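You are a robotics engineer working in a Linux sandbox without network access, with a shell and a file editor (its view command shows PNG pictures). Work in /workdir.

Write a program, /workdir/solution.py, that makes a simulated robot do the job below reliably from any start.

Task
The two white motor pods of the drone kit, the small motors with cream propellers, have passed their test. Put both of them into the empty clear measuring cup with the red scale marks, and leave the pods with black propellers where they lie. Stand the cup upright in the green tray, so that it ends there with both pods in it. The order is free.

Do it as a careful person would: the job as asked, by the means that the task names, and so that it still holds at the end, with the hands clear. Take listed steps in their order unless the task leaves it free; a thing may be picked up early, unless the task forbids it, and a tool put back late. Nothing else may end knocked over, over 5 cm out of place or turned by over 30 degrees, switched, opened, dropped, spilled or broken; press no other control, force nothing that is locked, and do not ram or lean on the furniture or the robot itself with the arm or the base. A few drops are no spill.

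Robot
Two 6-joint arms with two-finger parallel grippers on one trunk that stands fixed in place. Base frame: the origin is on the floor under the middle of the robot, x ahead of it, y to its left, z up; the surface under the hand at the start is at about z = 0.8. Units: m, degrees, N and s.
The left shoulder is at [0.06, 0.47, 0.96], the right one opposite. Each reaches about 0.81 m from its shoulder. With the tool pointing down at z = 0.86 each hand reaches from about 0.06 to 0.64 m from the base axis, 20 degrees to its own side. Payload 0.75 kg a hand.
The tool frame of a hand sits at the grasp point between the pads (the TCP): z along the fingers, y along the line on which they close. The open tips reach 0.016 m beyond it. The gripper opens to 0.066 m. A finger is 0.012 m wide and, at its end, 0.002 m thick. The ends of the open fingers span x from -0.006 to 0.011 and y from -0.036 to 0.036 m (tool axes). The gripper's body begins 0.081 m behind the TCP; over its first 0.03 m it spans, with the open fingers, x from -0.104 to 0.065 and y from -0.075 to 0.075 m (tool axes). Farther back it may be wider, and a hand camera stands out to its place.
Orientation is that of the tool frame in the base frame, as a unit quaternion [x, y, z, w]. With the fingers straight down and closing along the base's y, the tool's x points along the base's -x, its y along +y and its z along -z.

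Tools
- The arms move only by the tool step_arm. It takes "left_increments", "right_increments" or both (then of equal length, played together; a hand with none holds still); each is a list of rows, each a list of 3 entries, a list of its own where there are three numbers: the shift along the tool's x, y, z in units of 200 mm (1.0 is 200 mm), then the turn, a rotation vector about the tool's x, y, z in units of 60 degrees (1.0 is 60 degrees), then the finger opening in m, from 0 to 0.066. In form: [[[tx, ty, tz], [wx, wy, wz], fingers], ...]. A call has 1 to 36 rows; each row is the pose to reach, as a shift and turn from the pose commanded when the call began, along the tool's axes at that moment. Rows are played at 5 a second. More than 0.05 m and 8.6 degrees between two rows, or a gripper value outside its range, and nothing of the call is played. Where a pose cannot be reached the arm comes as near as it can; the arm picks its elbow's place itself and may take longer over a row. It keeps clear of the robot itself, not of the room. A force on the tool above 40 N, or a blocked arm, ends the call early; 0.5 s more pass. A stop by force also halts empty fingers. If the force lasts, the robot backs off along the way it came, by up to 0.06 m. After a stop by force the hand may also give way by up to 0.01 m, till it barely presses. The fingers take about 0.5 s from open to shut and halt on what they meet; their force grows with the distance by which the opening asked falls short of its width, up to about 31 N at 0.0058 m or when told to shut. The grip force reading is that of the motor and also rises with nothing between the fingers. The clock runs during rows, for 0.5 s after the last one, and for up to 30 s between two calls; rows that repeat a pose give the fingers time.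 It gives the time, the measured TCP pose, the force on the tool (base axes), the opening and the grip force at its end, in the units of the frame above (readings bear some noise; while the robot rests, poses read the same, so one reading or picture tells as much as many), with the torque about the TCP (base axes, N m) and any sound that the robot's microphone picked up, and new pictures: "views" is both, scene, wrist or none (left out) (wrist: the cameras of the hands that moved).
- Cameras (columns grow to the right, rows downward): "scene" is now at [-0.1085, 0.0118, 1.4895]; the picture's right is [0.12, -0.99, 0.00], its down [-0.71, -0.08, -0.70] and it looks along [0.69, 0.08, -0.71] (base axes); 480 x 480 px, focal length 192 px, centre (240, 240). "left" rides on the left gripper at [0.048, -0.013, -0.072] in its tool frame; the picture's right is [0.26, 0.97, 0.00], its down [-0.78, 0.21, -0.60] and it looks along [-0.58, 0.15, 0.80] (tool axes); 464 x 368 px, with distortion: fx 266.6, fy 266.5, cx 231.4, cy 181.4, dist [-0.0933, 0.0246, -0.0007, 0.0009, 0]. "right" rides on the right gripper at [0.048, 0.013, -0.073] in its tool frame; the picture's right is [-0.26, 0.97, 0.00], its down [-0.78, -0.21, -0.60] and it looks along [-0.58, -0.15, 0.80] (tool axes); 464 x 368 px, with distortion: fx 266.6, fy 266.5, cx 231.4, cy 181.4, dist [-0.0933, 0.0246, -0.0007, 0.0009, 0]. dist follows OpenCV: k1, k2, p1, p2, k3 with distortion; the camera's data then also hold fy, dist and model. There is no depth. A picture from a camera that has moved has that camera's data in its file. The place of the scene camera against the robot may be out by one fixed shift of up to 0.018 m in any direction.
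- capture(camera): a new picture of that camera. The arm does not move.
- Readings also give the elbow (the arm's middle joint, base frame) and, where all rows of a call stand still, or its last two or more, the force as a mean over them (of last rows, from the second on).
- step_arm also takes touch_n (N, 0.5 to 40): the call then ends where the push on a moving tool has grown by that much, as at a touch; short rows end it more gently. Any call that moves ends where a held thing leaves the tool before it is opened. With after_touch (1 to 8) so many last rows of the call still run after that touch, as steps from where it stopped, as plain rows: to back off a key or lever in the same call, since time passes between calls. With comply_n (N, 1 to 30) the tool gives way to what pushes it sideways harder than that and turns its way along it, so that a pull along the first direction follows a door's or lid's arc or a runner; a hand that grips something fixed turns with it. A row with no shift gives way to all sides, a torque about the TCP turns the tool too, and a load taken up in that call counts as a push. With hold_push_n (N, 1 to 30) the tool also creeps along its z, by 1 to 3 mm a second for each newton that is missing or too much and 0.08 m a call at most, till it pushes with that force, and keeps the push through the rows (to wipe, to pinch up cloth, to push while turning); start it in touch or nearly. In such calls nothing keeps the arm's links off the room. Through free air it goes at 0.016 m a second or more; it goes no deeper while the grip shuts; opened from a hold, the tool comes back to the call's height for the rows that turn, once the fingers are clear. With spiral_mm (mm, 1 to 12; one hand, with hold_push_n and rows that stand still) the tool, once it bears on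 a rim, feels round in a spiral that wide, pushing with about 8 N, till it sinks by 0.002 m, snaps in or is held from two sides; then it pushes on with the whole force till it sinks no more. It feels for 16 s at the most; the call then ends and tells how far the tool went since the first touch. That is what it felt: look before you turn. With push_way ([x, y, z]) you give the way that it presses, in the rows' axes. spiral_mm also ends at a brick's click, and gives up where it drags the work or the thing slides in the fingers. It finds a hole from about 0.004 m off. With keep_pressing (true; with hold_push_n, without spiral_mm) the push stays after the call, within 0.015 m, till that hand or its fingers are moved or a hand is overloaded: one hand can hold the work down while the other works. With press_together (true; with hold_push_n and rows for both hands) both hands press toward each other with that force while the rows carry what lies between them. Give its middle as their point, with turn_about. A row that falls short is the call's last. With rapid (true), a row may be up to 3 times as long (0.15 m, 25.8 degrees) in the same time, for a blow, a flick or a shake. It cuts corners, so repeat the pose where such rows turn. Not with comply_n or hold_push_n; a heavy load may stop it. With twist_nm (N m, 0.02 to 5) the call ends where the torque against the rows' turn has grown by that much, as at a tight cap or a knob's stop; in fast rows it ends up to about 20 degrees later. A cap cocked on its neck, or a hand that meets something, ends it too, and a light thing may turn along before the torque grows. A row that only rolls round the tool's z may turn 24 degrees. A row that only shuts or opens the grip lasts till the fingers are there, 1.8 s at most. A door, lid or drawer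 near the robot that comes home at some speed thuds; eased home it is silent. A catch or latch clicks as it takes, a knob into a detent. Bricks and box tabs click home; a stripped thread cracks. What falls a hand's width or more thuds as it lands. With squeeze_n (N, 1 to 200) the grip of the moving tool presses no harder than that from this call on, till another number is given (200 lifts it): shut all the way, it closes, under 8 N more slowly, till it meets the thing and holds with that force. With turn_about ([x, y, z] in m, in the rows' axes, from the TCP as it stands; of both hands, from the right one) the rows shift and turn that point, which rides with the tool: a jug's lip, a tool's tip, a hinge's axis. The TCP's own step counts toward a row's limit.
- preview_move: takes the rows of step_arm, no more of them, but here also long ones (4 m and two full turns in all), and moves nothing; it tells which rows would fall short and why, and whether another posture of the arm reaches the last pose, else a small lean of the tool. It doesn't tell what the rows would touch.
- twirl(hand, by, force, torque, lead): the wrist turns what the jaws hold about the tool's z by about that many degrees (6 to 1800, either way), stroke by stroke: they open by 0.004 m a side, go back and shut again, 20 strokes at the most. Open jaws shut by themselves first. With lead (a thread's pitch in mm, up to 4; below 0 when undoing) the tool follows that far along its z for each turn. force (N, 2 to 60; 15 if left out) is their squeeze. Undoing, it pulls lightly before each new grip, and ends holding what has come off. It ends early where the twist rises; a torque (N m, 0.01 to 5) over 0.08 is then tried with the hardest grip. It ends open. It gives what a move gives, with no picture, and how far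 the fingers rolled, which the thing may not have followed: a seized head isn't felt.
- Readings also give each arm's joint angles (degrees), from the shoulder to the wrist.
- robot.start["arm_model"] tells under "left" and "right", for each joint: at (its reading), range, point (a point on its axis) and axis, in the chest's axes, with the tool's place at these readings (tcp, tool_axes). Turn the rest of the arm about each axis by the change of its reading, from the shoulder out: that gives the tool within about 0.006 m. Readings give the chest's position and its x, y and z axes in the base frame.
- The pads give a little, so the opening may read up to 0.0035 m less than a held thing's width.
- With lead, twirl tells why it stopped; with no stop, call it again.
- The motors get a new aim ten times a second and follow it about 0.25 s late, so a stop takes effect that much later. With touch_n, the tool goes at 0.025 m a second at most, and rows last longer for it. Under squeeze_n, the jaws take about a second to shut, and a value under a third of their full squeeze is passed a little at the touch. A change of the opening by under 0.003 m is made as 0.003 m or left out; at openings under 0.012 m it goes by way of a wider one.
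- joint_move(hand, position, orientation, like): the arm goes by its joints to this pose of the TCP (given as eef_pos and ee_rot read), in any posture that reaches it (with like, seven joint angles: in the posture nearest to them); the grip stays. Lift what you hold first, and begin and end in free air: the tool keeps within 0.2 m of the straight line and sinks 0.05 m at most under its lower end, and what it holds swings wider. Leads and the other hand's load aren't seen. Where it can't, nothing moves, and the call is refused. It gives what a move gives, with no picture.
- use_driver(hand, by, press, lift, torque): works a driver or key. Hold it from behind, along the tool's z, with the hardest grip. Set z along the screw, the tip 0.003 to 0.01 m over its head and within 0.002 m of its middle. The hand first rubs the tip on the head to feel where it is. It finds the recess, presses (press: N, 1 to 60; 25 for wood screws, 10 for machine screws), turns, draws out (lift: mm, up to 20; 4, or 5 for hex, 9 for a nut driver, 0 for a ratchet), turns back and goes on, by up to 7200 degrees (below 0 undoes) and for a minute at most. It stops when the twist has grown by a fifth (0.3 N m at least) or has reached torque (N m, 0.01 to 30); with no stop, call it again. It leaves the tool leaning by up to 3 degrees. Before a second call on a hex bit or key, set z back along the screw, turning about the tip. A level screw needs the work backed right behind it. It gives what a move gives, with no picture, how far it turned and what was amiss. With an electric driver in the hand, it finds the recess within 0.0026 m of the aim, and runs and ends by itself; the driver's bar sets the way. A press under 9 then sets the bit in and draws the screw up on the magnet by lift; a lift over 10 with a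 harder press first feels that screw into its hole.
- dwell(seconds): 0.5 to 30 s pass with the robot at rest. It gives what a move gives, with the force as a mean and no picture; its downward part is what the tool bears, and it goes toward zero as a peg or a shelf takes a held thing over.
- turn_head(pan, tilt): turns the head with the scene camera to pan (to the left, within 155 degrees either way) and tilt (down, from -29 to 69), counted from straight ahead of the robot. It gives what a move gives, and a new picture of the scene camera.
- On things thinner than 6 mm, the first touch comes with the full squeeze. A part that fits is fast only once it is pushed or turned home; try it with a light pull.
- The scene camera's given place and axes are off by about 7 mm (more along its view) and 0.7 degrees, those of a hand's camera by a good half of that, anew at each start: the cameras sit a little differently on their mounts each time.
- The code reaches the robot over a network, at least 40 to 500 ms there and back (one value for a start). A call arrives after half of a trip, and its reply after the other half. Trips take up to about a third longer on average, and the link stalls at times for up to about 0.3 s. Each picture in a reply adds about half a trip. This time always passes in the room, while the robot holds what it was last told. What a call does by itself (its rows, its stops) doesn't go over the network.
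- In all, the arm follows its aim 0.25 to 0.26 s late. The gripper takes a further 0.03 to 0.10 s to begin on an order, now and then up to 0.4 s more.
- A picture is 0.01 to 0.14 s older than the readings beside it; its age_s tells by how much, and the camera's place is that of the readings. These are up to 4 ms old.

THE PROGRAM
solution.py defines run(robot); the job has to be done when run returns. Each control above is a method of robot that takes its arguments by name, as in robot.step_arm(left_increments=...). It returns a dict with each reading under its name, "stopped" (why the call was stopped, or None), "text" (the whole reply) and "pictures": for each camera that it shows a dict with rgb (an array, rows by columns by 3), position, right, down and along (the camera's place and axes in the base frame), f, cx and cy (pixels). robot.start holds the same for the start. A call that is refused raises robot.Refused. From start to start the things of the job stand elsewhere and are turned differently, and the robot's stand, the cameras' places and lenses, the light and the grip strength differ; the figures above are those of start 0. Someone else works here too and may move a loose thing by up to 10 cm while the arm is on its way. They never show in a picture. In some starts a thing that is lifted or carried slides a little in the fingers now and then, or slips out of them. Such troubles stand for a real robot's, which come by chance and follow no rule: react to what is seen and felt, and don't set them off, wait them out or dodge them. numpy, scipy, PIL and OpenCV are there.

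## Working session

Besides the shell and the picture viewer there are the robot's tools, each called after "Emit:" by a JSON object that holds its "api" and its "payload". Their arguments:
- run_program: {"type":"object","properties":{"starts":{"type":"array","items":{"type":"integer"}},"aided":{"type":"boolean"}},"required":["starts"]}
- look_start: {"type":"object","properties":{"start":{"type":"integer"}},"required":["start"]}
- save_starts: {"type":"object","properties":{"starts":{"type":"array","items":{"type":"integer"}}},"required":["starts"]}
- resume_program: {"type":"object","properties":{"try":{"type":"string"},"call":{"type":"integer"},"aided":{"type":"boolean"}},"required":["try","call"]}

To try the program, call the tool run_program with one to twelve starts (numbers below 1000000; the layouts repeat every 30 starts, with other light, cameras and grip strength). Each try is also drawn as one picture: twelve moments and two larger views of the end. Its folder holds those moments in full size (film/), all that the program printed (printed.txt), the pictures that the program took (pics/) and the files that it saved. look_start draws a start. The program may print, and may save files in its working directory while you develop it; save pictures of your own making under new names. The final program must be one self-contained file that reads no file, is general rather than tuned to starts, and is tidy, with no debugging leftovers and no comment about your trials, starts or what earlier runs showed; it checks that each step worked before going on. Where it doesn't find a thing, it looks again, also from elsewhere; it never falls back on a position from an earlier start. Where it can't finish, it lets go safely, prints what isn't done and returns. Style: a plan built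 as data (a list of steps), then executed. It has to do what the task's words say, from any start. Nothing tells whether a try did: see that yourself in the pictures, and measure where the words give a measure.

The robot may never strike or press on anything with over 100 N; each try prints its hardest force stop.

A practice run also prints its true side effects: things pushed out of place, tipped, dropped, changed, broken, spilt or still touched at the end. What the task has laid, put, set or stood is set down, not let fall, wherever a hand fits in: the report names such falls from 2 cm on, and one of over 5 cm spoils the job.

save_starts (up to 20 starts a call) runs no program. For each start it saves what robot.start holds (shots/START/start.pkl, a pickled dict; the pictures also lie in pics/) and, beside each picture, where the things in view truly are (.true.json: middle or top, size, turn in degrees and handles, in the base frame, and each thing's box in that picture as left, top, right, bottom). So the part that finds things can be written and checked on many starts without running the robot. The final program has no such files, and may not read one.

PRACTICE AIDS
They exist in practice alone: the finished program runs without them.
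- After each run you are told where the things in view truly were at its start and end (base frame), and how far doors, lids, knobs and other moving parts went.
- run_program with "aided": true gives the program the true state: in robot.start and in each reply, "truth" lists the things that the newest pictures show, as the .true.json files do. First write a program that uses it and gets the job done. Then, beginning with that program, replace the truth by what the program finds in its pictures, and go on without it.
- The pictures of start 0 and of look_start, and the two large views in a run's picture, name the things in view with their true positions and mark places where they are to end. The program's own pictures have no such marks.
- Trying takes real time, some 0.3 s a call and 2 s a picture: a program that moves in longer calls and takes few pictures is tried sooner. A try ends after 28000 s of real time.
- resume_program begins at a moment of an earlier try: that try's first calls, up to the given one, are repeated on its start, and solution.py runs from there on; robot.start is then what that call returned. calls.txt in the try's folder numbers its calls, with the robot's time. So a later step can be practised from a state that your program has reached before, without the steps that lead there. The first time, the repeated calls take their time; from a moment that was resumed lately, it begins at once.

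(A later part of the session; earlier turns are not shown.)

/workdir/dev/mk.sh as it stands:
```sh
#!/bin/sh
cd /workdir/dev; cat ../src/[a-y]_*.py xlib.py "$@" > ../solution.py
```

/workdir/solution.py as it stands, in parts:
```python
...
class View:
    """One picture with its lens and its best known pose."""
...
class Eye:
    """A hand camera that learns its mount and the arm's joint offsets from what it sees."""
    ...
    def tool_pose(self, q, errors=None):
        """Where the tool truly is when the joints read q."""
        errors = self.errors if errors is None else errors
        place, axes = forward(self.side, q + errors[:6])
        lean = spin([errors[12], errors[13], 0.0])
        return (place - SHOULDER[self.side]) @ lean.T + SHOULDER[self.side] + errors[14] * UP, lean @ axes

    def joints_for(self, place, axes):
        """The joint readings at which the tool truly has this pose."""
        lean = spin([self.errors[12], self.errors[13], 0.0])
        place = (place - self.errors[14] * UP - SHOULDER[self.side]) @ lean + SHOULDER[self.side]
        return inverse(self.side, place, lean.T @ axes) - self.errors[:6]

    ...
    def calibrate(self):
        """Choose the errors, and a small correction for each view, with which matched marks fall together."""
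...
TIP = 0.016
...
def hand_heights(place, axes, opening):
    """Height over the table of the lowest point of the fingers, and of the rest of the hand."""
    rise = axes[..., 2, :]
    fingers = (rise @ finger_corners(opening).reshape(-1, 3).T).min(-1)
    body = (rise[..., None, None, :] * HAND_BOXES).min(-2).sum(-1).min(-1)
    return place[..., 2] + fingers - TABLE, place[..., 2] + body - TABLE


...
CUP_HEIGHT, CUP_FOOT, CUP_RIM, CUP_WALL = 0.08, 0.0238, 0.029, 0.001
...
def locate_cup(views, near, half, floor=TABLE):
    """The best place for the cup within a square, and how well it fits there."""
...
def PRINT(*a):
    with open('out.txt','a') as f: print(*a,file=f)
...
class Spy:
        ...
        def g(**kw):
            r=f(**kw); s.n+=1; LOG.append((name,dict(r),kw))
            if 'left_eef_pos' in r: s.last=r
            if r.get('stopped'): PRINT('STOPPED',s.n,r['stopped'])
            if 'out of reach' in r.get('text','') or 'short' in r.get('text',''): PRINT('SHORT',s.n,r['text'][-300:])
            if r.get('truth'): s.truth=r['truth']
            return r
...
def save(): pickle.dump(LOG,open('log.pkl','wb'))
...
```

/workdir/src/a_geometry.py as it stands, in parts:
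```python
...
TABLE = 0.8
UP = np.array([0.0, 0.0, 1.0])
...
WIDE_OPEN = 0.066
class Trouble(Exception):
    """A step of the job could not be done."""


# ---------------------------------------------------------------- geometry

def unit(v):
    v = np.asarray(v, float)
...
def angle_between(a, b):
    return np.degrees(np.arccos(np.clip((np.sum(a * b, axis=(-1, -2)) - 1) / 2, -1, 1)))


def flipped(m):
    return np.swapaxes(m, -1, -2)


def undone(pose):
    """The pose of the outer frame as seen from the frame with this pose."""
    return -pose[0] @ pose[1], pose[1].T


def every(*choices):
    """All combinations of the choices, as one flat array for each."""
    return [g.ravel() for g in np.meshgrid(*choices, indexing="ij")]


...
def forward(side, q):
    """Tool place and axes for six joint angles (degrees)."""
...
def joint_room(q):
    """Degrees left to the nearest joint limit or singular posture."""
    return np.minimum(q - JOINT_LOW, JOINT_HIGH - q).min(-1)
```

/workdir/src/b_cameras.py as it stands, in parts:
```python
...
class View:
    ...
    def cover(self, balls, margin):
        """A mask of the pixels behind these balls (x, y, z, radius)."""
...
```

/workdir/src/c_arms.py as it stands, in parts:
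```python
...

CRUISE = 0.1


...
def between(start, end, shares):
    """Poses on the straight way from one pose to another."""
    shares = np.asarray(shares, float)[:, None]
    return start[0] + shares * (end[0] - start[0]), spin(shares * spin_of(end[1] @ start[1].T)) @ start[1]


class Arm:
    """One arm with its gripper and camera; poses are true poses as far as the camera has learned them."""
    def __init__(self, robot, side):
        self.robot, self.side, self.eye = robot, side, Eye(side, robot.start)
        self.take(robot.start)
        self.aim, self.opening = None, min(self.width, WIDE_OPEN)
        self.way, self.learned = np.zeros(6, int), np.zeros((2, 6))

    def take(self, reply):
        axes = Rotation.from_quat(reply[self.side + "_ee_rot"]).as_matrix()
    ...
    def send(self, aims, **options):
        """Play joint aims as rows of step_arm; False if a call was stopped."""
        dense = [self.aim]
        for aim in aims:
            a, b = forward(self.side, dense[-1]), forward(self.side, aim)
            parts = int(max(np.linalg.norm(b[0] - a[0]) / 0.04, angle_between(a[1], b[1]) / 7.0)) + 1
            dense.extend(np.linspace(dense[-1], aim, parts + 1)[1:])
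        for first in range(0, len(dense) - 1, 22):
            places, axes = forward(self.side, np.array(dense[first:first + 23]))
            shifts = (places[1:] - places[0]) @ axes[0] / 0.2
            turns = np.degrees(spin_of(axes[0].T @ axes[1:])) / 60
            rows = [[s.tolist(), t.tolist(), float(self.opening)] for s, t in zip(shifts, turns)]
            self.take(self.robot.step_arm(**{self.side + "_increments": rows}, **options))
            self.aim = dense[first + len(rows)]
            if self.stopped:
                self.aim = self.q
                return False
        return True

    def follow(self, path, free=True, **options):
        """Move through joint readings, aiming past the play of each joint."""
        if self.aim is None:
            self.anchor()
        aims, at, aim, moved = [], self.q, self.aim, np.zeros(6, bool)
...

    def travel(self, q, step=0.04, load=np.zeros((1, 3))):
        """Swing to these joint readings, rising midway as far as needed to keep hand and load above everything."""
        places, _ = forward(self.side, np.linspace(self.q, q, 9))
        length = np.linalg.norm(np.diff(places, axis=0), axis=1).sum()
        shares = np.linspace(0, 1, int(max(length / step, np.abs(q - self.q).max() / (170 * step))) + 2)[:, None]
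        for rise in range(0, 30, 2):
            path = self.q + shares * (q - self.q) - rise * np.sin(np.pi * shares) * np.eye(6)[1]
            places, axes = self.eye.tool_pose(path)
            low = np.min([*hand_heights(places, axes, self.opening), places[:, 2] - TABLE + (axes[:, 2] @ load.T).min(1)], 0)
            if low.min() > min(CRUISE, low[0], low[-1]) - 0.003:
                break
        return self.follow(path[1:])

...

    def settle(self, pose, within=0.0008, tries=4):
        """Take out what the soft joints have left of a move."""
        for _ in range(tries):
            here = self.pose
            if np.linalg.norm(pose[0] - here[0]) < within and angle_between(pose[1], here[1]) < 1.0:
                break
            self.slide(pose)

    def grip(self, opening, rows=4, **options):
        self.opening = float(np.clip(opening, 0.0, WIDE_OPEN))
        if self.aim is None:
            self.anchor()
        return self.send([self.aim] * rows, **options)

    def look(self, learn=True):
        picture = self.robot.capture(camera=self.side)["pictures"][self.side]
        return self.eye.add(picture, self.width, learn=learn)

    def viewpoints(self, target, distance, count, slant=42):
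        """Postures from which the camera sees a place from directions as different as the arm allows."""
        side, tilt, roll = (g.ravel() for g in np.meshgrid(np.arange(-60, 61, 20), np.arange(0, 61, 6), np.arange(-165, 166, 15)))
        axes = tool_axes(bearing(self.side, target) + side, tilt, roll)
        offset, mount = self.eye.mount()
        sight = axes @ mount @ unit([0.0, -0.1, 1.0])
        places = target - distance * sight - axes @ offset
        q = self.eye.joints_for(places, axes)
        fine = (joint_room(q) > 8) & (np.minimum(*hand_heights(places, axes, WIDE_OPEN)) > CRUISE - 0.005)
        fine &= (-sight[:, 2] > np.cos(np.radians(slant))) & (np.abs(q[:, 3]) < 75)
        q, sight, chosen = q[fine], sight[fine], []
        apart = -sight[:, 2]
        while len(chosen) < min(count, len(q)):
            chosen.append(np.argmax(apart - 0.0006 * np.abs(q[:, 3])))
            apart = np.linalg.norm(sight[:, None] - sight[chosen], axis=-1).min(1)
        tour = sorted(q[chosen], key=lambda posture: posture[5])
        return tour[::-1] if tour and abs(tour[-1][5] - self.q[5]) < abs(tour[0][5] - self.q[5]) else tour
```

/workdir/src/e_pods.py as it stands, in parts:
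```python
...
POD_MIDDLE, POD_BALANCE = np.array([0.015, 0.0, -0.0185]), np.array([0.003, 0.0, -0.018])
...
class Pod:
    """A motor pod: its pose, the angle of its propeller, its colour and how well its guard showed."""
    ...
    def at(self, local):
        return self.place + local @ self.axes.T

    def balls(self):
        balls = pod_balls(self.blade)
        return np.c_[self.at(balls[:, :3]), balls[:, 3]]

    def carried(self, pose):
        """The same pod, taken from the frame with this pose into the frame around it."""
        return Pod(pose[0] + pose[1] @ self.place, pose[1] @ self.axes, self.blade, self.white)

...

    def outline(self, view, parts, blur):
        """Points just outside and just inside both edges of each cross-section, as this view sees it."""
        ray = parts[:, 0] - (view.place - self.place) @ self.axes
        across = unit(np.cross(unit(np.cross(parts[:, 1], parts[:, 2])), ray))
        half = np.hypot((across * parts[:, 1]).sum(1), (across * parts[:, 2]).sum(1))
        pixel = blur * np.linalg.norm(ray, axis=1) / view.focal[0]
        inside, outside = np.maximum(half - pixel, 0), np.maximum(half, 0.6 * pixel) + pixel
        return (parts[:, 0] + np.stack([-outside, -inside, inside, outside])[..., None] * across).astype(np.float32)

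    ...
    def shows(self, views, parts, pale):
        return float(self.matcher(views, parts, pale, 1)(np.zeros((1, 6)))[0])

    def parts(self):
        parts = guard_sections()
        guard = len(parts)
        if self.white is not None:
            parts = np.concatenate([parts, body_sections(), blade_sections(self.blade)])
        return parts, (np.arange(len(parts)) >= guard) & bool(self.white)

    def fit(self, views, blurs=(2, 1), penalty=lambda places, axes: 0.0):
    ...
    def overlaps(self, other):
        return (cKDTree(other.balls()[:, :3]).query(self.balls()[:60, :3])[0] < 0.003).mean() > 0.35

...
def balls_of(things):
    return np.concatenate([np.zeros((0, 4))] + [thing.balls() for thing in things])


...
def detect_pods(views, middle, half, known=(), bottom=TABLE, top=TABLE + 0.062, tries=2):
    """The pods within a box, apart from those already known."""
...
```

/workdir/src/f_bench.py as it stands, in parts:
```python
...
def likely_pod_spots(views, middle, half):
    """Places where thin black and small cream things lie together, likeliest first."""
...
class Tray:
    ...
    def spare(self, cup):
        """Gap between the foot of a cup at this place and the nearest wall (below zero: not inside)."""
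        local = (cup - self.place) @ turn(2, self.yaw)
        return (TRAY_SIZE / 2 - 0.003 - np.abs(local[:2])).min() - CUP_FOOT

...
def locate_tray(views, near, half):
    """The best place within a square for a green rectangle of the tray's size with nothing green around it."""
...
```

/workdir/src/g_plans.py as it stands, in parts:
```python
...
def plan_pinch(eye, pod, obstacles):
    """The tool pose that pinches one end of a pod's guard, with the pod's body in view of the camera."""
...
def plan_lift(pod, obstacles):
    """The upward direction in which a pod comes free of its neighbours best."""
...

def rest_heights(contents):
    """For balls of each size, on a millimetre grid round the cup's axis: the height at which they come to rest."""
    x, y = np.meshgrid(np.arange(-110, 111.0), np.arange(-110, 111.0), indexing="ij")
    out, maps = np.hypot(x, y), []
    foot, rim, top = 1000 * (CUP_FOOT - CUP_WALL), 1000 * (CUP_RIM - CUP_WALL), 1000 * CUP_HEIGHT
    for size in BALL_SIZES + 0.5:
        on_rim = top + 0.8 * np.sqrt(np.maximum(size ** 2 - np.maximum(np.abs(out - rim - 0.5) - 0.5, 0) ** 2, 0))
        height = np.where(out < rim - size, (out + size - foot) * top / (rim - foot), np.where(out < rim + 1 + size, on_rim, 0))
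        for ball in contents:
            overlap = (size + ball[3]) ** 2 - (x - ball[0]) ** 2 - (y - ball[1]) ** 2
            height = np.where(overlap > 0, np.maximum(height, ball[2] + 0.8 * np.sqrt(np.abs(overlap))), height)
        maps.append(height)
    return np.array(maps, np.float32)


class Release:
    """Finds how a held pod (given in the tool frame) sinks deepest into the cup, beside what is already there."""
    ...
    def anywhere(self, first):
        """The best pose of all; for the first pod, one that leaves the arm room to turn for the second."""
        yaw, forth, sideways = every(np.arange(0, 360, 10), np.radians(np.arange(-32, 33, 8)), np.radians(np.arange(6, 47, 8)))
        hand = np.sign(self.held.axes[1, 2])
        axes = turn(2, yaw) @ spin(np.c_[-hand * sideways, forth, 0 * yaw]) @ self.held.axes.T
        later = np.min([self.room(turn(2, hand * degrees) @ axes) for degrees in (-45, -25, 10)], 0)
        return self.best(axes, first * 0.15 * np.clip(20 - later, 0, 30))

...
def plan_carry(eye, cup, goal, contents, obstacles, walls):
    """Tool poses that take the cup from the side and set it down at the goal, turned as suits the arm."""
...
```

```bash
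cd /workdir/dev; python - <<'EOF'
s=open('../src/a_geometry.py').read()
s=s.replace('''    """A step of the job could not be done."""
''','''    """A step of the job could not be done."""


class Slipped(Trouble):
    """What the fingers held is no longer between them."""
''')
open('../src/a_geometry.py','w').write(s)

s=open('../src/c_arms.py').read()
s=s.replace("CRUISE = 0.1\n","CRUISE = 0.135\n")
s=s.replace('''        self.way, self.learned = np.zeros(6, int), np.zeros((2, 6))
''','''        self.way, self.learned = np.zeros(6, int), np.zeros((2, 6))
        self.load, self.least_width = np.zeros((0, 4)), None
''')
s=s.replace('''            if self.stopped:
                self.aim = self.q
                return False
        return True
''','''            if self.stopped:
                self.aim = self.q
            if self.least_width is not None and self.width < self.least_width:
                self.load, self.least_width = np.zeros((0, 4)), None
                raise Slipped("something slipped out of the fingers")
            if self.stopped:
                return False
        return True
''')
i=s.index('    def travel('); j=s.index('    def settle(')
s=s[:i]+'''    def persist(self, q, way, **options):
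        """Follow way() to q. Friction alone can stop a stretched arm, so go on after a stop while there is headway."""
        nearest, stalls = np.inf, 0
        while not self.follow(way(), **options):
            left = np.abs(q - self.q).max()
            stalls, nearest = stalls + (left > nearest - 1.0), min(left, nearest)
            if stalls > 2:
                raise Trouble("the arm is held back")

    def height(self, places, axes):
        """Height over the table of the lowest point of the hand and its load."""
        load = (axes[..., 2, :] @ self.load[:, :3].T).min(-1, initial=0.0) + places[..., 2] - TABLE
        return np.min([*hand_heights(places, axes, self.opening), load], 0)

    def travel(self, q, step=0.04):
        """Swing to these joint readings, rising midway as far as needed to keep hand and load above everything."""
        def way():
            places, _ = forward(self.side, np.linspace(self.q, q, 9))
            length = np.linalg.norm(np.diff(places, axis=0), axis=1).sum()
            shares = np.linspace(0, 1, int(max(length / step, np.abs(q - self.q).max() / (170 * step))) + 2)
            for rise in range(0, 30, 2):
                path = self.q + shares[:, None] * (q - self.q) - rise * np.sin(np.pi * shares)[:, None] * np.eye(6)[1]
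                low = self.height(*self.eye.tool_pose(path))
                need = np.minimum(low[0] + 0.4 * length * shares, low[-1] + 0.4 * length * (1 - shares))
                if (low > np.minimum(need, CRUISE) - 0.003).all():
                    break
            return path[1:]
        self.persist(q, way)

    def slide(self, pose, step=0.01, **options):
        """Go to a pose in a straight line."""
        def way():
            here = self.pose
            rows = int(max(np.linalg.norm(pose[0] - here[0]) / step, angle_between(pose[1], here[1]) / (300 * step))) + 1
            return self.eye.joints_for(*between(here, pose, np.arange(1, rows + 1) / rows))
        self.persist(self.eye.joints_for(*pose), way, **options)

    def rise(self, height=CRUISE - 0.03):
        """Lift the hand straight up till it and its load are this high over the table."""
        place, axes = self.pose
        if self.height(place, axes) < height - 0.005:
            self.slide((place + (height - self.height(place, axes)) * UP, axes), 0.015)

'''+s[j:]
s=s.replace('''    def look(self, learn=True):''','''    def let_go(self, opening):
        self.load, self.least_width = np.zeros((0, 4)), None
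        self.grip(opening, 5)

    def look(self, learn=True):''')
s=s.replace('''        side, tilt, roll = (g.ravel() for g in np.meshgrid(np.arange(-60, 61, 20), np.arange(0, 61, 6), np.arange(-165, 166, 15)))''','''        side, tilt, roll = every(np.arange(-60, 61, 20), np.arange(0, 61, 6), np.arange(-165, 166, 15))''')
s=s.replace('''        fine = (joint_room(q) > 8) & (np.minimum(*hand_heights(places, axes, WIDE_OPEN)) > CRUISE - 0.005)
''','''        fine = (joint_room(q) > 8) & (self.height(places, axes) > target[2] - TABLE + 0.075)
''')
s=s.replace('''        q, sight, chosen = q[fine], sight[fine], []
        apart = -sight[:, 2]
        while len(chosen) < min(count, len(q)):
            chosen.append(np.argmax(apart - 0.0006 * np.abs(q[:, 3])))''','''        q, sight, chosen = q[fine], sight[fine], []
        apart, strain = -sight[:, 2], 0.0006 * np.abs(q[:, 3]) + 0.012 * np.maximum(48 - q[:, 2], 0)
        while len(chosen) < min(count, len(q)):
            chosen.append(np.argmax(apart - strain))''')
open('../src/c_arms.py','w').write(s)
EOF
cat > ../src/h_job.py <<'EOF'


# ---------------------------------------------------------------- the job

SURVEY = np.array([[20, 12, 85, 0, 53, -150], [35, -10, 110, 0, 70, -50], [50, -15, 118, 0, 65, 60],
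                   [60, -18, 119, 0, 48, 150], [55, -3, 104, 0, 49, 150], [75, 19, 79, 0, 42, 150],
                   [62, 19, 79, 0, 42, 150], [48, 19, 79, 0, 42, 150], [32, 19, 79, 0, 42, 150]], float)
BENCH_MIDDLE, BENCH_HALF = np.array([0.5, 0.1]), 0.36
LEAST_CUP, LEAST_TRAY = 0.3, 0.55


def note(*values):
    pass


class Job:
    """What is known of the bench, and the actions that the plan is made of. None stands for: to be looked at."""

    def __init__(self, robot):
        self.robot, self.arm, self.other_arm = robot, Arm(robot, "left"), Arm(robot, "right")
        self.eye, self.overview, self.surveys = self.arm.eye, None, 0
        self.cup, self.cup_hint, self.contents = None, None, []
        self.tray, self.tray_hint = None, None
        self.loose, self.pod_hints, self.held, self.carry = [], [], None, None
        self.withdrawn = False

    # What holds at present

    def arm_aside(self):
        return self.other_arm.q[0] < 8

    def surveyed(self):
        return self.overview is not None

    def cup_known(self):
        return self.cup is not None

    def pods_known(self):
        return sum(pod.white for pod in self.loose + self.contents) + (self.held is not None) >= 2

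    def is_in(self, pod):
        middles = pod.at(np.array([POD_MIDDLE, POD_BALANCE])) - self.cup.place
        return middles[:, 2].max() < CUP_HEIGHT - 0.003 and np.hypot(*middles[:, :2].T).max() < CUP_FOOT

    def loaded(self, count):
        return sum(pod.white and self.is_in(pod) for pod in self.contents) >= count

    def picked(self, count):
        return self.held is not None or self.loaded(count)

    def tray_known(self):
        return self.tray is not None

    def cup_in_tray(self):
        return self.tray.spare(self.cup.place) > -0.003

    def cup_taken(self):
        return self.carry is not None or self.cup_in_tray()

    # Looking

    def look_around(self, target, distance, count, slant):
        """Pictures of a place from several sides."""
        self.arm.rise()
        if self.held is None:
            self.arm.opening = WIDE_OPEN
        views = []
        for farther in (0.0, 0.03, 0.06, 0.1):
            postures = self.arm.viewpoints(target, distance + farther, count, slant)
            if len(postures) == count:
                break
        for q in postures:
            self.arm.travel(q)
            views.append(self.arm.look(learn=self.held is None))
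            if self.held is not None:
                views[-1].free &= 1 - views[-1].cover(self.held.carried(self.arm.pose).balls(), 0.004)
        if not views:
            raise Trouble("a place cannot be looked at")
        self.eye.calibrate()
        return views

    def make_room(self):
        self.other_arm.travel(np.r_[5.0, self.other_arm.q[1:]])

    def survey(self):
        self.arm.rise()
        if self.held is None:
            self.arm.opening = WIDE_OPEN
        views, shift = [], (0, -9, 6)[self.surveys % 3] * np.eye(6)[0]
        for number, q in enumerate(SURVEY + shift):
            self.arm.travel(q)
            views.append(self.arm.look(learn=self.held is None))
            if number in (3, len(SURVEY) - 1):
                self.eye.calibrate()
        self.overview, self.surveys = views, self.surveys + 1

    def floor_at(self, place):
        return TABLE + TRAY_FLOOR * (self.tray_hint is not None and self.tray_hint.spare(place) > -0.01)

    def inspect_cup(self):
        near = self.cup_hint if self.cup_hint is not None else locate_cup(self.overview, BENCH_MIDDLE - [0.1, 0], 0.32).place
        views = self.look_around(near + 0.07 * UP, 0.18, 5, 42)
        cup = locate_cup(views, near, 0.13, self.floor_at(near))
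        lately = locate_cup(views[-2:], near, 0.13, self.floor_at(near))
        note("cup", cup.place, cup.score, "lately", lately.place, lately.score)
        if max(cup.score, lately.score) < LEAST_CUP:
            self.cup_hint = self.overview = None
            raise Trouble("the cup is not to be seen")
        moved = np.linalg.norm(lately.place - cup.place) > 0.004 and lately.score > LEAST_CUP
        self.cup_hint = lately.place if moved else cup.place
        if moved or np.linalg.norm(cup.place - near) > 0.04:
            raise Trouble("the cup has been moved")
        if self.contents:
            self.contents = self.find_contents(views, cup)
        self.cup = cup

    def find_contents(self, views, cup):
        expected = len(self.contents)
        for distance in (0.16, 0.2, None):
            found = detect_pods(views, cup.place, 0.05, bottom=TABLE + 0.01, top=TABLE + 0.13)
            found = [pod for pod in found if np.linalg.norm((pod.at(POD_BALANCE) - cup.place)[:2]) < 0.04]
            note("contents", found)
            if len(found) >= expected or distance is None:
                break
            views = views + self.look_around(cup.place + 0.075 * UP, distance, 4, 55)
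        if len(found) < expected:
            self.pod_hints.append(np.r_[cup.place[:2], TABLE + 0.02])
        return found

    def find_pods(self):
        if not self.pod_hints:
            self.overview = None if self.spots_tried else self.overview
            self.spots_tried = not self.spots_tried
            if self.overview is None:
                raise Trouble("a white pod is not to be seen")
            self.pod_hints = likely_pod_spots(self.overview, BENCH_MIDDLE, BENCH_HALF)[:3]
        spot, views = self.pod_hints.pop(0), []
        for distance in (0.21, 0.26):
            views += self.look_around(spot, distance, 6, 50)
            found = detect_pods(views, spot, 0.12, self.contents)
            note("pods at", spot, found)
            self.loose = found + [pod for pod in self.loose if np.abs(pod.at(POD_MIDDLE) - spot)[:2].max() > 0.1
                                  and not any(pod.overlaps(other) for other in found)]
            if self.pods_known():
                self.pod_hints, self.spots_tried = [], False
                return

    spots_tried = False

    def find_tray(self):
        near = self.tray_hint or locate_tray(self.overview, BENCH_MIDDLE - [0.1, 0.1], 0.32)
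        tray = locate_tray(self.look_around(near.place + 0.05 * UP, 0.24, 3, 40), near.place, 0.13)
        note("tray", tray.place, tray.yaw, tray.score)
        if tray.score < LEAST_TRAY:
            self.tray_hint = self.overview = None
            raise Trouble("the green tray is not to be seen")
        self.tray = self.tray_hint = tray

    def tray_from_head(self):
        """The tray as the head's camera has it; good only for telling how far it has moved."""
        view = View(self.robot.capture(camera="scene")["pictures"]["scene"])
        return locate_tray([view], self.tray.place, 0.15)

    # The pods

    def obstacles(self, apart=None):
        things = [pod for pod in self.loose + self.contents if pod is not apart] + [self.cup]
        return balls_of(things + [self.tray_hint] * (self.tray_hint is not None))

    def lose_track(self, pod):
        """Forget where a pod lies, so that it is looked for again."""
        if pod in self.contents:
            self.cup = None
        else:
            self.loose.remove(pod)
            self.pod_hints = [np.r_[pod.at(POD_MIDDLE)[:2], TABLE + 0.02]]

    def pick_pod(self):
        arm = self.arm
        perched = sorted(self.contents, key=lambda pod: -pod.at(POD_MIDDLE)[2])
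        nearest = sorted((pod for pod in self.loose if pod.white), key=lambda pod: pod.place[0])
        pod = perched[0] if any(not self.is_in(pod) for pod in perched) else nearest[0]
        place, axes = plan_pinch(self.eye, pod, self.obstacles(pod))
        ready = place - STAND_OFF * axes[:, 2]
        arm.rise()
        arm.opening = PINCH_OPENING
        arm.travel(self.eye.joints_for(ready + 0.06 * UP, axes))
        arm.slide((ready, axes))
        arm.settle((ready, axes))
        again = Pod(pod.place, pod.axes, pod.blade, pod.white).fit([arm.look(learn=False)], (3, 2, 1), pod.keep_near(0.002))
        pinched = (place + TIP * axes[:, 2] - pod.place) @ pod.axes
        shift = again.at(pinched) - pod.at(pinched)
        note("ready", again, "shift", shift @ axes)
        if again.score < 0.12 or np.linalg.norm(shift) > 0.005:
            self.lose_track(pod)
            raise Trouble("a pod has been moved")
        arm.slide((place - 0.008 * axes[:, 2], axes), 0.005)
        arm.slide((place, axes), 0.004)
        arm.settle((place, axes))
        arm.grip(0.0, 8, squeeze_n=200)
        note("shut", arm.width)
        if not 0.0012 < arm.width < 0.006:
            arm.let_go(PINCH_OPENING)
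            arm.slide((ready, axes), 0.005)
            self.lose_track(pod)
            raise Trouble("the fingers missed a pod's guard")
        way = plan_lift(pod, self.obstacles(pod))
        (self.contents if pod in self.contents else self.loose).remove(pod)
        self.hold(pod.carried(undone(arm.pose)))
        arm.slide((place + 0.045 * way, axes), 0.005)
        arm.rise()
        self.check_held(arm.look(learn=False))

    def hold(self, held):
        self.held, self.arm.load, self.arm.least_width = held, held.balls(), 0.001

    def check_held(self, view):
        """See how the pod now sits in the fingers."""
        pose = self.arm.pose
        pod = self.held.carried(pose)
        pod.fit([view], (4, 3, 2, 1), pod.keep_near(0.003, pose[0] + (TIP - 0.004) * pose[1][:, 2]))
        note("held", pod, "was", self.held.carried(pose))
        self.hold(pod.carried(undone(pose)))

    def check_cup(self, view):
        """Make sure from the side that the cup still stands where it stood."""
        view.free &= 1 - view.cover(self.held.carried(self.arm.pose).balls(), 0.002)
        here = locate_cup([view], self.cup.place, 0.002, self.cup.place[2])
        wide = locate_cup([view], self.cup.place, 0.1, self.cup.place[2])
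        note("side", here.place - self.cup.place, here.score, wide.place - self.cup.place, wide.score)

    def put_pod(self):
        arm = self.arm
        others = balls_of(self.loose + [self.tray_hint] * (self.tray_hint is not None))
        place, axes = Release(self.eye, self.held, self.cup, self.contents, others).anywhere(not self.contents)
        top = balls_of([self.cup] + self.contents)[:, 2].max() - TABLE
        over = place + (top + 0.012 - self.arm.load_height(place, axes)) * UP
        arm.travel(self.eye.joints_for(over + 0.02 * UP, axes), 0.025)
        arm.slide((over, axes))
        view = arm.look(learn=False)
        self.check_held(view)
        self.check_cup(view)
        place, axes = Release(self.eye, self.held, self.cup, self.contents, others).near(axes, 4)
        arm.slide((np.r_[place[:2], over[2]], axes))
        arm.settle((np.r_[place[:2], over[2]], axes))
        for above in (0.03, 0.012):
            arm.slide((place + above * UP, axes), 0.005)
        view = arm.look(learn=False)
        self.check_held(view)
        self.check_cup(view)
        arm.slide((place + 0.001 * UP, axes), 0.003)
        arm.settle((place + 0.001 * UP, axes), tries=2)
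        note("release", self.held.carried(arm.pose), arm.look(learn=False) and "")
        self.contents.append(self.held.carried(arm.pose))
        self.held = self.cup = None
        arm.let_go(RELEASE_OPENING)
        arm.slide((place - 0.025 * axes[:, 2], axes), 0.004)
        arm.slide((place - 0.04 * axes[:, 2] + 0.07 * UP, axes), 0.015)

    # The cup

    def take_cup(self):
        arm = self.arm
        goal = self.tray.place + TRAY_FLOOR * UP
        obstacles = balls_of(self.loose + [self.tray])
        (place, axes), _ = plan_carry(self.eye, self.cup, goal, self.contents, obstacles, self.tray.balls())
        ready = place - 0.06 * axes[:, 2]
        arm.opening = WIDE_OPEN
        arm.travel(self.eye.joints_for(ready + 0.07 * UP, axes))
        arm.slide((ready, axes))
        arm.settle((ready, axes))
        view = arm.look(learn=False)
        wide = locate_cup([view], self.cup.place, 0.1, self.cup.place[2])
        note("before grasp", wide.place - self.cup.place, wide.score, [pod.shows([view], *pod.parts()) for pod in self.contents])
        arm.slide((place - 0.02 * axes[:, 2], axes), 0.006)
        arm.slide((place, axes), 0.005)
        arm.settle((place, axes))
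        arm.grip(0.0, 9, squeeze_n=12)
        note("shut on cup", arm.width, arm.squeeze)
        if not 0.046 < arm.width < 0.06:
            arm.let_go(WIDE_OPEN)
            arm.slide((ready, axes))
            self.cup = None
            raise Trouble("the fingers missed the cup")
        arm.least_width, self.carry = 0.04, _

    def set_cup_down(self):
        arm = self.arm
        place, axes = self.carry
        here = arm.pose
        arm.slide((here[0] + CUP_LIFT * UP, here[1]), 0.006)
        arm.look(learn=False)
        arm.slide((place + CUP_LIFT * UP, axes), 0.012)
        arm.settle((place + CUP_LIFT * UP, axes))
        arm.look(learn=False)
        arm.slide((place + 0.008 * UP, axes), 0.005)
        arm.slide((place - 0.001 * UP, axes), 0.003, free=False)
        arm.look(learn=False)
        self.cup_hint, self.cup, self.tray, self.carry = self.tray.place + TRAY_FLOOR * UP, None, None, None
        arm.let_go(WIDE_OPEN)
        arm.slide((place - 0.06 * axes[:, 2], axes), 0.006)
        arm.rise()

    def withdraw(self):
        self.arm.rise()
        self.arm.travel(SURVEY[0] * [1, 1, 1, 1, 1, 0])
        self.withdrawn = True

    def recover(self):
        """Take stock after something has slipped out of the fingers."""
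        below = self.arm.pose[0]
        if self.held is not None:
            self.pod_hints = [np.r_[below[:2], TABLE + 0.02]]
        if self.carry is not None:
            self.cup_hint, self.tray = np.r_[below[:2], TABLE], None
        self.held = self.carry = self.cup = None


# Each step: what it is for, how to tell that this holds, what to do otherwise, and how often that may be tried.
PLAN = [
    ("move the right arm aside", Job.arm_aside, Job.make_room, 2),
    ("look over the bench", Job.surveyed, Job.survey, 5),
    ("find the cup and see what is in it", Job.cup_known, Job.inspect_cup, 30),
    ("find both white pods", Job.pods_known, Job.find_pods, 14),
    ("pick up a white pod", lambda job: job.picked(1), Job.pick_pod, 8),
    ("put it into the cup", lambda job: job.loaded(1), Job.put_pod, 8),
    ("pick up the other white pod", lambda job: job.picked(2), Job.pick_pod, 10),
    ("put it into the cup as well", lambda job: job.loaded(2), Job.put_pod, 10),
    ("find the green tray", Job.tray_known, Job.find_tray, 12),
    ("take hold of the cup", Job.cup_taken, Job.take_cup, 7),
    ("stand the cup in the tray", Job.cup_in_tray, Job.set_cup_down, 7),
    ("take the hand away", lambda job: job.withdrawn, Job.withdraw, 2),
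]


def run(robot):
    """Do the first step of the plan whose result does not hold, again and again, till all of them hold."""
    job, tries = Job(robot), [0] * len(PLAN)
    while (number := next((n for n, step in enumerate(PLAN) if not step[1](job)), None)) is not None:
        purpose, _, action, most = PLAN[number]
        if tries[number] == most:
            print("Not done:", "; ".join(step[0] for step in PLAN[number:-1]))
            return
        tries[number] += 1
        note("STEP", purpose)
        try:
            action(job)
        except Trouble as trouble:
            print(f"Trying to {purpose}: {trouble}.")
            if isinstance(trouble, Slipped):
                job.recover()
    print("Both white pods are in the cup, and the cup stands in the tray.")
EOF
python - <<'EOF'
s=open('/workdir/src/e_pods.py').read()
s=s.replace('''    def outline(self''','''    def keep_near(self, spread, point=None):
        """A penalty for poses away from this one, and a stiffer one for moving a point that is held."""
        marks = np.array([[0.0, 0.0, -0.035], [0.02, 0.028, 0.0], [0.02, -0.028, 0.0]])
        if point is not None:
            marks = np.r_[marks, [(point - self.place) @ self.axes] * 6]
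        start = self.at(marks)

        def penalty(places, axes):
            moved = np.linalg.norm(places[:, None] + marks @ flipped(axes) - start, axis=-1)
            return 0.008 * np.log1p((moved / spread) ** 2).sum(1)
        return penalty

    def outline(self''')
open('/workdir/src/e_pods.py','w').write(s)
s=open('/workdir/src/c_arms.py').read()
s=s.replace('''    def height(self, places, axes):
        """Height over the table of the lowest point of the hand and its load."""
        load = (axes[..., 2, :] @ self.load[:, :3].T).min(-1, initial=0.0) + places[..., 2] - TABLE
        return np.min([*hand_heights(places, axes, self.opening), load], 0)
''','''    def load_height(self, places, axes):
        return (axes[..., 2, :] @ self.load[:, :3].T - self.load[:, 3]).min(-1, initial=0.0) + places[..., 2] - TABLE

    def height(self, places, axes):
        """Height over the table of the lowest point of the hand and its load."""
        return np.min([*hand_heights(places, axes, self.opening), self.load_height(places, axes)], 0)
''')
open('/workdir/src/c_arms.py','w').write(s)
EOF
cat > dbg.py <<'EOF'
import time,traceback
_run=run; STATE={}
def _fmt(v):
    if isinstance(v,Pod):
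        j=STATE['job']; c=j.cup_hint if j.cup_hint is not None else np.zeros(3)
        s='<%s hub %s z %s b %.0f s %.2f'%('W' if v.white else 'b',v.place.round(4),v.axes[:,2].round(2),v.blade,v.score)
        if np.linalg.norm((v.place-c)[:2])<.06: s+=' mid %s com %s up %s'%(((v.at(POD_MIDDLE)-c)*1000).round(),((v.at(POD_BALANCE)-c)*1000).round(),v.axes[2].round(2))
        return s+'>'
    if isinstance(v,list): return ''.join('\n      '+_fmt(x) for x in v) if v and isinstance(v[0],Pod) else str([_fmt(x) for x in v])
    if isinstance(v,float): return '%.4g'%v
    return str(v)
def note(*values):
    spy=STATE['spy']; PRINT(spy.n,'t%.0f'%spy.last['t'],*[_fmt(v) for v in values])
    if values[0] in ('release','contents','shut','shut on cup'):
        c=next((t for t in spy.truth if t['name']=='measuring cup'),None)
        if c: PRINT('      TRUE cup',c['centre'],c.get('tilt'),[((np.array(t['centre'])-c['centre']+[0,0,.04])*1000).round().tolist() for t in spy.truth if 'white clock' in t['name']])
_init=Job.__init__
def _spy_init(self,robot): STATE['job']=self; _init(self,robot)
Job.__init__=_spy_init
_print=print
def print(*a,**k):
    _print(*a,**k)
    if 'file' not in k: PRINT('PRINT',*a)
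_add=Eye.add
def _spy_add(self,*a,**k):
    v=_add(self,*a,**k); v.call=STATE['spy'].n; v.truth=STATE['spy'].truth; return v
Eye.add=_spy_add
def run(robot):
    spy=STATE['spy']=Spy(robot); pickle.dump(dict(robot.start),open('start.pkl','wb')); t=time.process_time()
    try: _run(spy)
    except Exception: PRINT(traceback.format_exc()); _print('CRASH')
    finally:
        PRINT('end',spy.n,spy.last['t'],'cpu',time.process_time()-t,STATE['job'].eye.errors); save()
EOF
./mk.sh dbg.py; python -c "import ast;ast.parse(open('/workdir/solution.py').read())"
```

```text
(no output)
```

Emit:
{"api": "run_program", "payload": {"starts": [7], "aided": true}}

```text
start 7: the program ran to its end; ended at 720 s after 321 calls; force stops 0; side effects: none; picture: runs/015_start7/film.png
truly, at the start (base frame, m): white clockwise motor pod middle [0.654, 0.169, 0.82], turned 2.0 degrees; measuring cup middle [0.353, 0.25, 0.84], turned 4.0 degrees; white clockwise motor pod middle [0.578, 0.102, 0.816], turned -63.0 degrees; green pass tray top [0.356, -0.114, 0.803], turned 18.0 degrees; pass tray middle [0.356, -0.114, 0.811], turned 18.0 degrees; arm card middle [0.497, 0.234, 0.804], turned 177.0 degrees; guide cover middle [0.56, 0.24, 0.803], turned to -0.0 degrees (shut 0.0, open 178.0); build guide middle [0.56, 0.24, 0.802], turned -86.0 degrees; micro plug middle [0.478, 0.106, 0.802], turned -93.0 degrees; parts list middle [0.565, 0.239, 0.8], its own corners [[0.487, 0.287, 0.8], [0.494, 0.18, 0.8], [0.644, 0.19, 0.8], [0.636, 0.298, 0.8]], 100% lying open; zip bag middle [0.508, 0.118, 0.803], its own corners [[0.462, 0.15, 0.804], [0.458, 0.092, 0.805], [0.552, 0.086, 0.802], [0.556, 0.144, 0.805]], 100% lying open; charging lead middle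 [0.507, 0.12, 0.801]; arm card middle [0.591, 0.231, 0.806], turned 180.0 degrees; arm card middle [0.597, 0.242, 0.804], turned -180.0 degrees; black anticlockwise motor pod middle [0.589, 0.166, 0.821], turned 87.0 degrees; propeller middle [0.586, 0.123, 0.821], turned to 0.0 degrees (shut 0.0, open 360.0)
truly, at the end (base frame, m): white clockwise motor pod middle [0.357, -0.117, 0.876], turned -89.0 degrees; measuring cup middle [0.356, -0.116, 0.844], turned 3.0 degrees; white clockwise motor pod middle [0.355, -0.119, 0.866], turned -55.0 degrees; green pass tray top [0.356, -0.114, 0.803], turned 18.0 degrees; propeller middle [0.375, -0.101, 0.885], turned to -21.0 degrees (shut 0.0, open 360.0); propeller middle [0.348, -0.108, 0.884], turned to 5.7 degrees (shut 0.0, open 360.0); pass tray middle [0.356, -0.114, 0.811], turned 18.0 degrees; charger start key middle [0.603, -0.436, 0.833], slid to -0.0 (shut 0.0, open 0.002); charger mode slider middle [0.602, -0.366, 0.838], slid to 0.0 (shut 0.0, open 0.032); flight cell middle [0.518, -0.458, 0.804], turned 19.0 degrees; flight cell middle [0.51, -0.402, 0.804], turned 6.0 degrees; cell charger middle [0.64, -0.4, 0.817], turned -90.0 degrees; zip bag middle [0.508, 0.118, 0.803], its own corners [[0.462, 0.15, 0.804], [0.458, 0.092, 0.805], [0.552, 0.086, 0.804], [0.556, 0.144, 0.805]], 100% lying open; flight cell middle [0.518, -0.346, 0.804], turned -7.0 degrees; flight cell middle [0.51, -0.514, 0.804], turned 32.0 degrees; spare anticlockwise propeller middle [0.57, -0.616, 0.807], turned -89.0 degrees
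truly, parts that move: guide cover turns from 0 (shut) to 178 (open) degrees: -0 at the start, -0 to -0 on the way, -0 at the end; propeller turns from 0 (shut) to 360 (open) degrees: 0 at the start, 0 to 16.2 on the way, 5.7 at the end; throttle dial turns from 0 (shut) to 120 (open) degrees: 0 at the start, 0 to 0 on the way, 0 at the end; propeller turns from 0 (shut) to 360 (open) degrees: 1.3 at the start, 1.3 to 1.3 on the way, 1.3 at the end; propeller turns from 0 (shut) to 360 (open) degrees: 0 at the start, 0 to 0 on the way, 0 at the end; propeller turns from 0 (shut) to 360 (open) degrees: 0 at the start, 0 to 0 on the way, 0 at the end; charger mode slider slides from 0 (shut) to 32 (open) mm: 0 at the start, 0 to 0 on the way, 0 at the end; bench scale tare button slides from 0 (shut) to 2 (open) mm: -0 at the start, -0 to -0 on the way, -0 at the end
Trying to find the cup and see what is in it: the cup has been moved.
Trying to find the cup and see what is in it: the cup is not to be seen.
Trying to find the cup and see what is in it: the cup is not to be seen.
Trying to find the cup and see what is in it: the cup is not to be seen.
Trying to find the cup and see what is in it: the cup is not to be seen.
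Trying to find the cup and see what is in it: the cup has been moved.
Trying to find the cup and see what is in it: the cup has been moved.
Trying to find the cup and see what is in it: the cup is not to be seen.
Not done: look over the bench; find the cup and see what is in it; find both white pods; pick up a white pod; put it into the cup; pick up the other white pod; put it into the cup as well; find the green tray; take hold of the cup; stand the cup in the tray
```

```bash
cd /workdir/runs/015_start7; cut -c1-330 out.txt | head -90
```

```text
0 t0 STEP move the right arm aside
2 t5 STEP look over the bench
22 t43 STEP find the cup and see what is in it
33 t70 cup [0.3578 0.2507 0.8   ] 0.7501 lately [0.3579 0.2506 0.8   ] 0.7067
33 t70 STEP find both white pods
46 t102 pods at [0.628 0.152 0.82 ] 
      <b hub [0.6527 0.1062 0.8028] z [-0.11 -0.99 -0.08] b 48 s 0.52>
      <b hub [0.6069 0.1862 0.8036] z [ 0.95  0.32 -0.04] b 48 s 0.49>
      <W hub [0.6472 0.1887 0.8025] z [-0.01  1.   -0.08] b 56 s 0.45>
      <W hub [0.5916 0.1253 0.82  ] z [0.77 0.48 0.42] b -34 s 0.39>
46 t102 STEP pick up a white pod
55 t128 ready <W hub [0.5908 0.1254 0.8195] z [0.73 0.49 0.48] b -34 s 0.20> shift [ 0.0015 -0.0021 -0.0014]
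58 t135 shut 0.0025
      TRUE cup [0.353, 0.25, 0.84] 0 [[301.0, -81.0, 20.0], [226.0, -149.0, 17.0]]
61 t141 held <W hub [0.5799 0.1245 0.9302] z [0.68 0.55 0.49] b -34 s 0.12> was <W hub [0.5796 0.126  0.9283] z [0.77 0.49 0.42] b -34 s 0.00>
61 t141 STEP put it into the cup
64 t148 held <W hub [0.3485 0.2636 0.9324] z [0.23 0.09 0.97] b -34 s 0.31 mid [ -5.  -1. 113.] com [-12.   9. 115.] up [-0.06 -0.24  0.97]> was <W hub [0.349  0.2629 0.932 ] z [0.09 0.06 0.99] b -34 s 0.00 mid [ -1.  -1. 113.] com [ -9.   9. 114.] up [-0.01 -0.11  0.99]>
64 t148 side [ 0.0025 -0.0008  0.    ] 0.2716 [-0.0087 -0.0004  0.    ] 0.2459
70 t158 held <W hub [0.3477 0.2559 0.8984] z [0.23 0.11 0.97] b -34 s 0.19 mid [-6. -9. 80.] com [-12.   1.  81.] up [-0.05 -0.25  0.97]> was <W hub [0.3475 0.2566 0.8982] z [0.22 0.1  0.97] b -34 s 0.00 mid [-5. -8. 79.] com [-12.   2.  81.] up [-0.05 -0.23  0.97]>
70 t158 side [ 0.0014 -0.0006  0.    ] 0.3117 [ 0.0023 -0.0006  0.    ] 0.3148
74 t164 release <W hub [0.3485 0.2556 0.8877] z [0.23 0.11 0.97] b -34 s 0.00 mid [-5. -9. 69.] com [-12.   1.  70.] up [-0.05 -0.25  0.97]> 
      TRUE cup [0.353, 0.25, 0.84] 0 [[0.0, -5.0, 69.0]]
77 t171 STEP find the cup and see what is in it
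89 t203 cup [0.3575 0.2509 0.8   ] 0.7558 lately [0.3576 0.2508 0.8   ] 0.7199
89 t203 contents 
      <W hub [0.3533 0.2591 0.8818] z [ 0.05 -0.07  1.  ] b -16 s 0.49 mid [ 2. -4. 62.] com [-4.  7. 64.] up [-0.08 -0.01  1.  ]>
      TRUE cup [0.353, 0.25, 0.84] 0 [[1.0, -3.0, 62.0]]
89 t203 STEP pick up the other white pod
96 t222 ready <W hub [0.6466 0.1887 0.8025] z [-0.02  0.99 -0.11] b 56 s 0.30> shift [ 0.0002  0.0008 -0.0002]
103 t236 shut 0.0025
      TRUE cup [0.353, 0.25, 0.84] 0 [[301.0, -83.0, 22.0], [1.0, -3.0, 62.0]]
106 t242 held <W hub [0.6505 0.1904 0.9108] z [-0.03  1.   -0.06] b 56 s 0.25> was <W hub [0.6489 0.1914 0.9095] z [-0.02  1.   -0.08] b 56 s 0.00>
106 t242 STEP put it into the cup as well
110 t250 held <W hub [0.3715 0.264  0.934 ] z [ 0.42 -0.16  0.89] b 56 s 0.27 mid [  1.   2. 118.] com [  5.  13. 118.] up [ 0.01 -0.45  0.89]> was <W hub [0.3738 0.259  0.9357] z [ 0.33 -0.19  0.93] b 56 s 0.00 mid [  3.  -1. 119.] com [  9.   9. 119.] up [ 0.   -0.38  0.93]>
110 t250 side [ 0.0006 -0.0016  0.    ] 0.2846 [ 0.0591 -0.0583  0.    ] 0.2643
115 t258 held <W hub [0.3735 0.26   0.9087] z [ 0.36 -0.19  0.92] b 56 s 0.29 mid [ 3. -1. 92.] com [ 8. 10. 92.] up [-0.01 -0.4   0.92]> was <W hub [0.3736 0.2601 0.9083] z [ 0.34 -0.19  0.92] b 56 s 0.00 mid [ 3. -1. 91.] com [ 9. 10. 92.] up [-0.03 -0.39  0.92]>
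115 t258 side [ 0.0011 -0.0026  0.    ] 0.3449 [ 0.0779 -0.0807  0.    ] 0.2932
117 t261 release <W hub [0.374  0.2609 0.8981] z [ 0.36 -0.19  0.91] b 56 s 0.00 mid [ 3. -0. 81.] com [ 9. 11. 82.] up [-0.01 -0.4   0.91]> 
      TRUE cup [0.353, 0.25, 0.84] 0 [[3.0, -3.0, 80.0], [1.0, -3.0, 62.0]]
120 t268 STEP find the cup and see what is in it
132 t301 cup [0.358  0.2515 0.8   ] 0.7371 lately [0.3581 0.2514 0.8   ] 0.6849
132 t301 contents 
      <W hub [0.3783 0.2662 0.8828] z [0.5  0.06 0.87] b 28 s 0.47 mid [ 4.  1. 72.] com [10. 11. 68.] up [ 0.33 -0.37  0.87]>
      <W hub [0.3519 0.2589 0.8818] z [ 0.06 -0.07  1.  ] b -24 s 0.42 mid [ 1. -4. 62.] com [-6.  6. 64.] up [-0.09 -0.01  1.  ]>
      TRUE cup [0.353, 0.25, 0.84] 0 [[1.0, -1.0, 72.0], [0.0, -4.0, 62.0]]
132 t301 STEP find the green tray
140 t326 tray [ 0.3629 -0.1127  0.8   ] 18 0.8648
140 t326 STEP take hold of the cup
146 t344 before grasp [0.0004 0.004  0.    ] 0.414 ['-0.02922', '-0.04142']
151 t357 shut on cup 0.0527 11.1
      TRUE cup [0.351, 0.25, 0.84] 0 [[1.0, -1.0, 72.0], [-1.0, -3.0, 62.0]]
151 t357 STEP stand the cup in the tray
166 t388 STEP find the cup and see what is in it
176 t411 cup [ 0.3163 -0.0631  0.803 ] 0.2452 lately [ 0.3619 -0.1145  0.803 ] 0.3742
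PRINT Trying to find the cup and see what is in it: the cup has been moved.
176 t411 STEP find the cup and see what is in it
186 t431 cup [ 0.3621 -0.1154  0.803 ] 0.2701 lately [ 0.3933 -0.0751  0.803 ] 0.2321
PRINT Trying to find the cup and see what is in it: the cup is not to be seen.
186 t431 STEP look over the bench
204 t466 STEP find the cup and see what is in it
215 t494 cup [ 0.4402 -0.0805  0.8   ] 0.1556 lately [ 0.4237 -0.2211  0.8   ] 0.2584
PRINT Trying to find the cup and see what is in it: the cup is not to be seen.
215 t494 STEP look over the bench
233 t529 STEP find the cup and see what is in it
244 t554 cup [ 0.3826 -0.0663  0.8   ] 0.1902 lately [ 0.3925 -0.0766  0.8   ] 0.252
PRINT Trying to find the cup and see what is in it: the cup is not to be seen.
244 t554 STEP look over the bench
262 t590 STEP find the cup and see what is in it
272 t613 cup [0.1792 0.0545 0.8   ] 0.1272 lately [0.2776 0.2423 0.8   ] 0.2465
PRINT Trying to find the cup and see what is in it: the cup is not to be seen.
272 t613 STEP look over the bench
290 t649 STEP find the cup and see what is in it
301 t675 cup [ 0.3629 -0.114   0.8   ] 0.347 lately [ 0.2968 -0.1384  0.8   ] 0.2452
PRINT Trying to find the cup and see what is in it: the cup has been moved.
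301 t675 STEP find the cup and see what is in it
311 t698 cup [ 0.3156 -0.0644  0.803 ] 0.253 lately [ 0.3625 -0.1142  0.803 ] 0.3577
PRINT Trying to find the cup and see what is in it: the cup has been moved.
311 t698 STEP find the cup and see what is in it
321 t719 cup [ 0.3633 -0.1145  0.803 ] 0.2602 lately [ 0.3916 -0.0714  0.803 ] 0.2242
PRINT Trying to find the cup and see what is in it: the cup is not to be seen.
PRINT Not done: look over the bench; find the cup and see what is in it; find both white pods; pick up a white pod; put it into the cup; pick up the other white pod; put it into the cup as well; find the green tray; take hold of the cup; stand the cup in the tray
end 321 719.3 cpu 53.07270149399999 [-0.1742 -0.3233  0.0639 -0.5198 -1.6478 -3.6743 -0.0042 -0.0019  0.0028 -0.005  -0.0064  0.0011 -0.0001  0.0103  0.0006]
```

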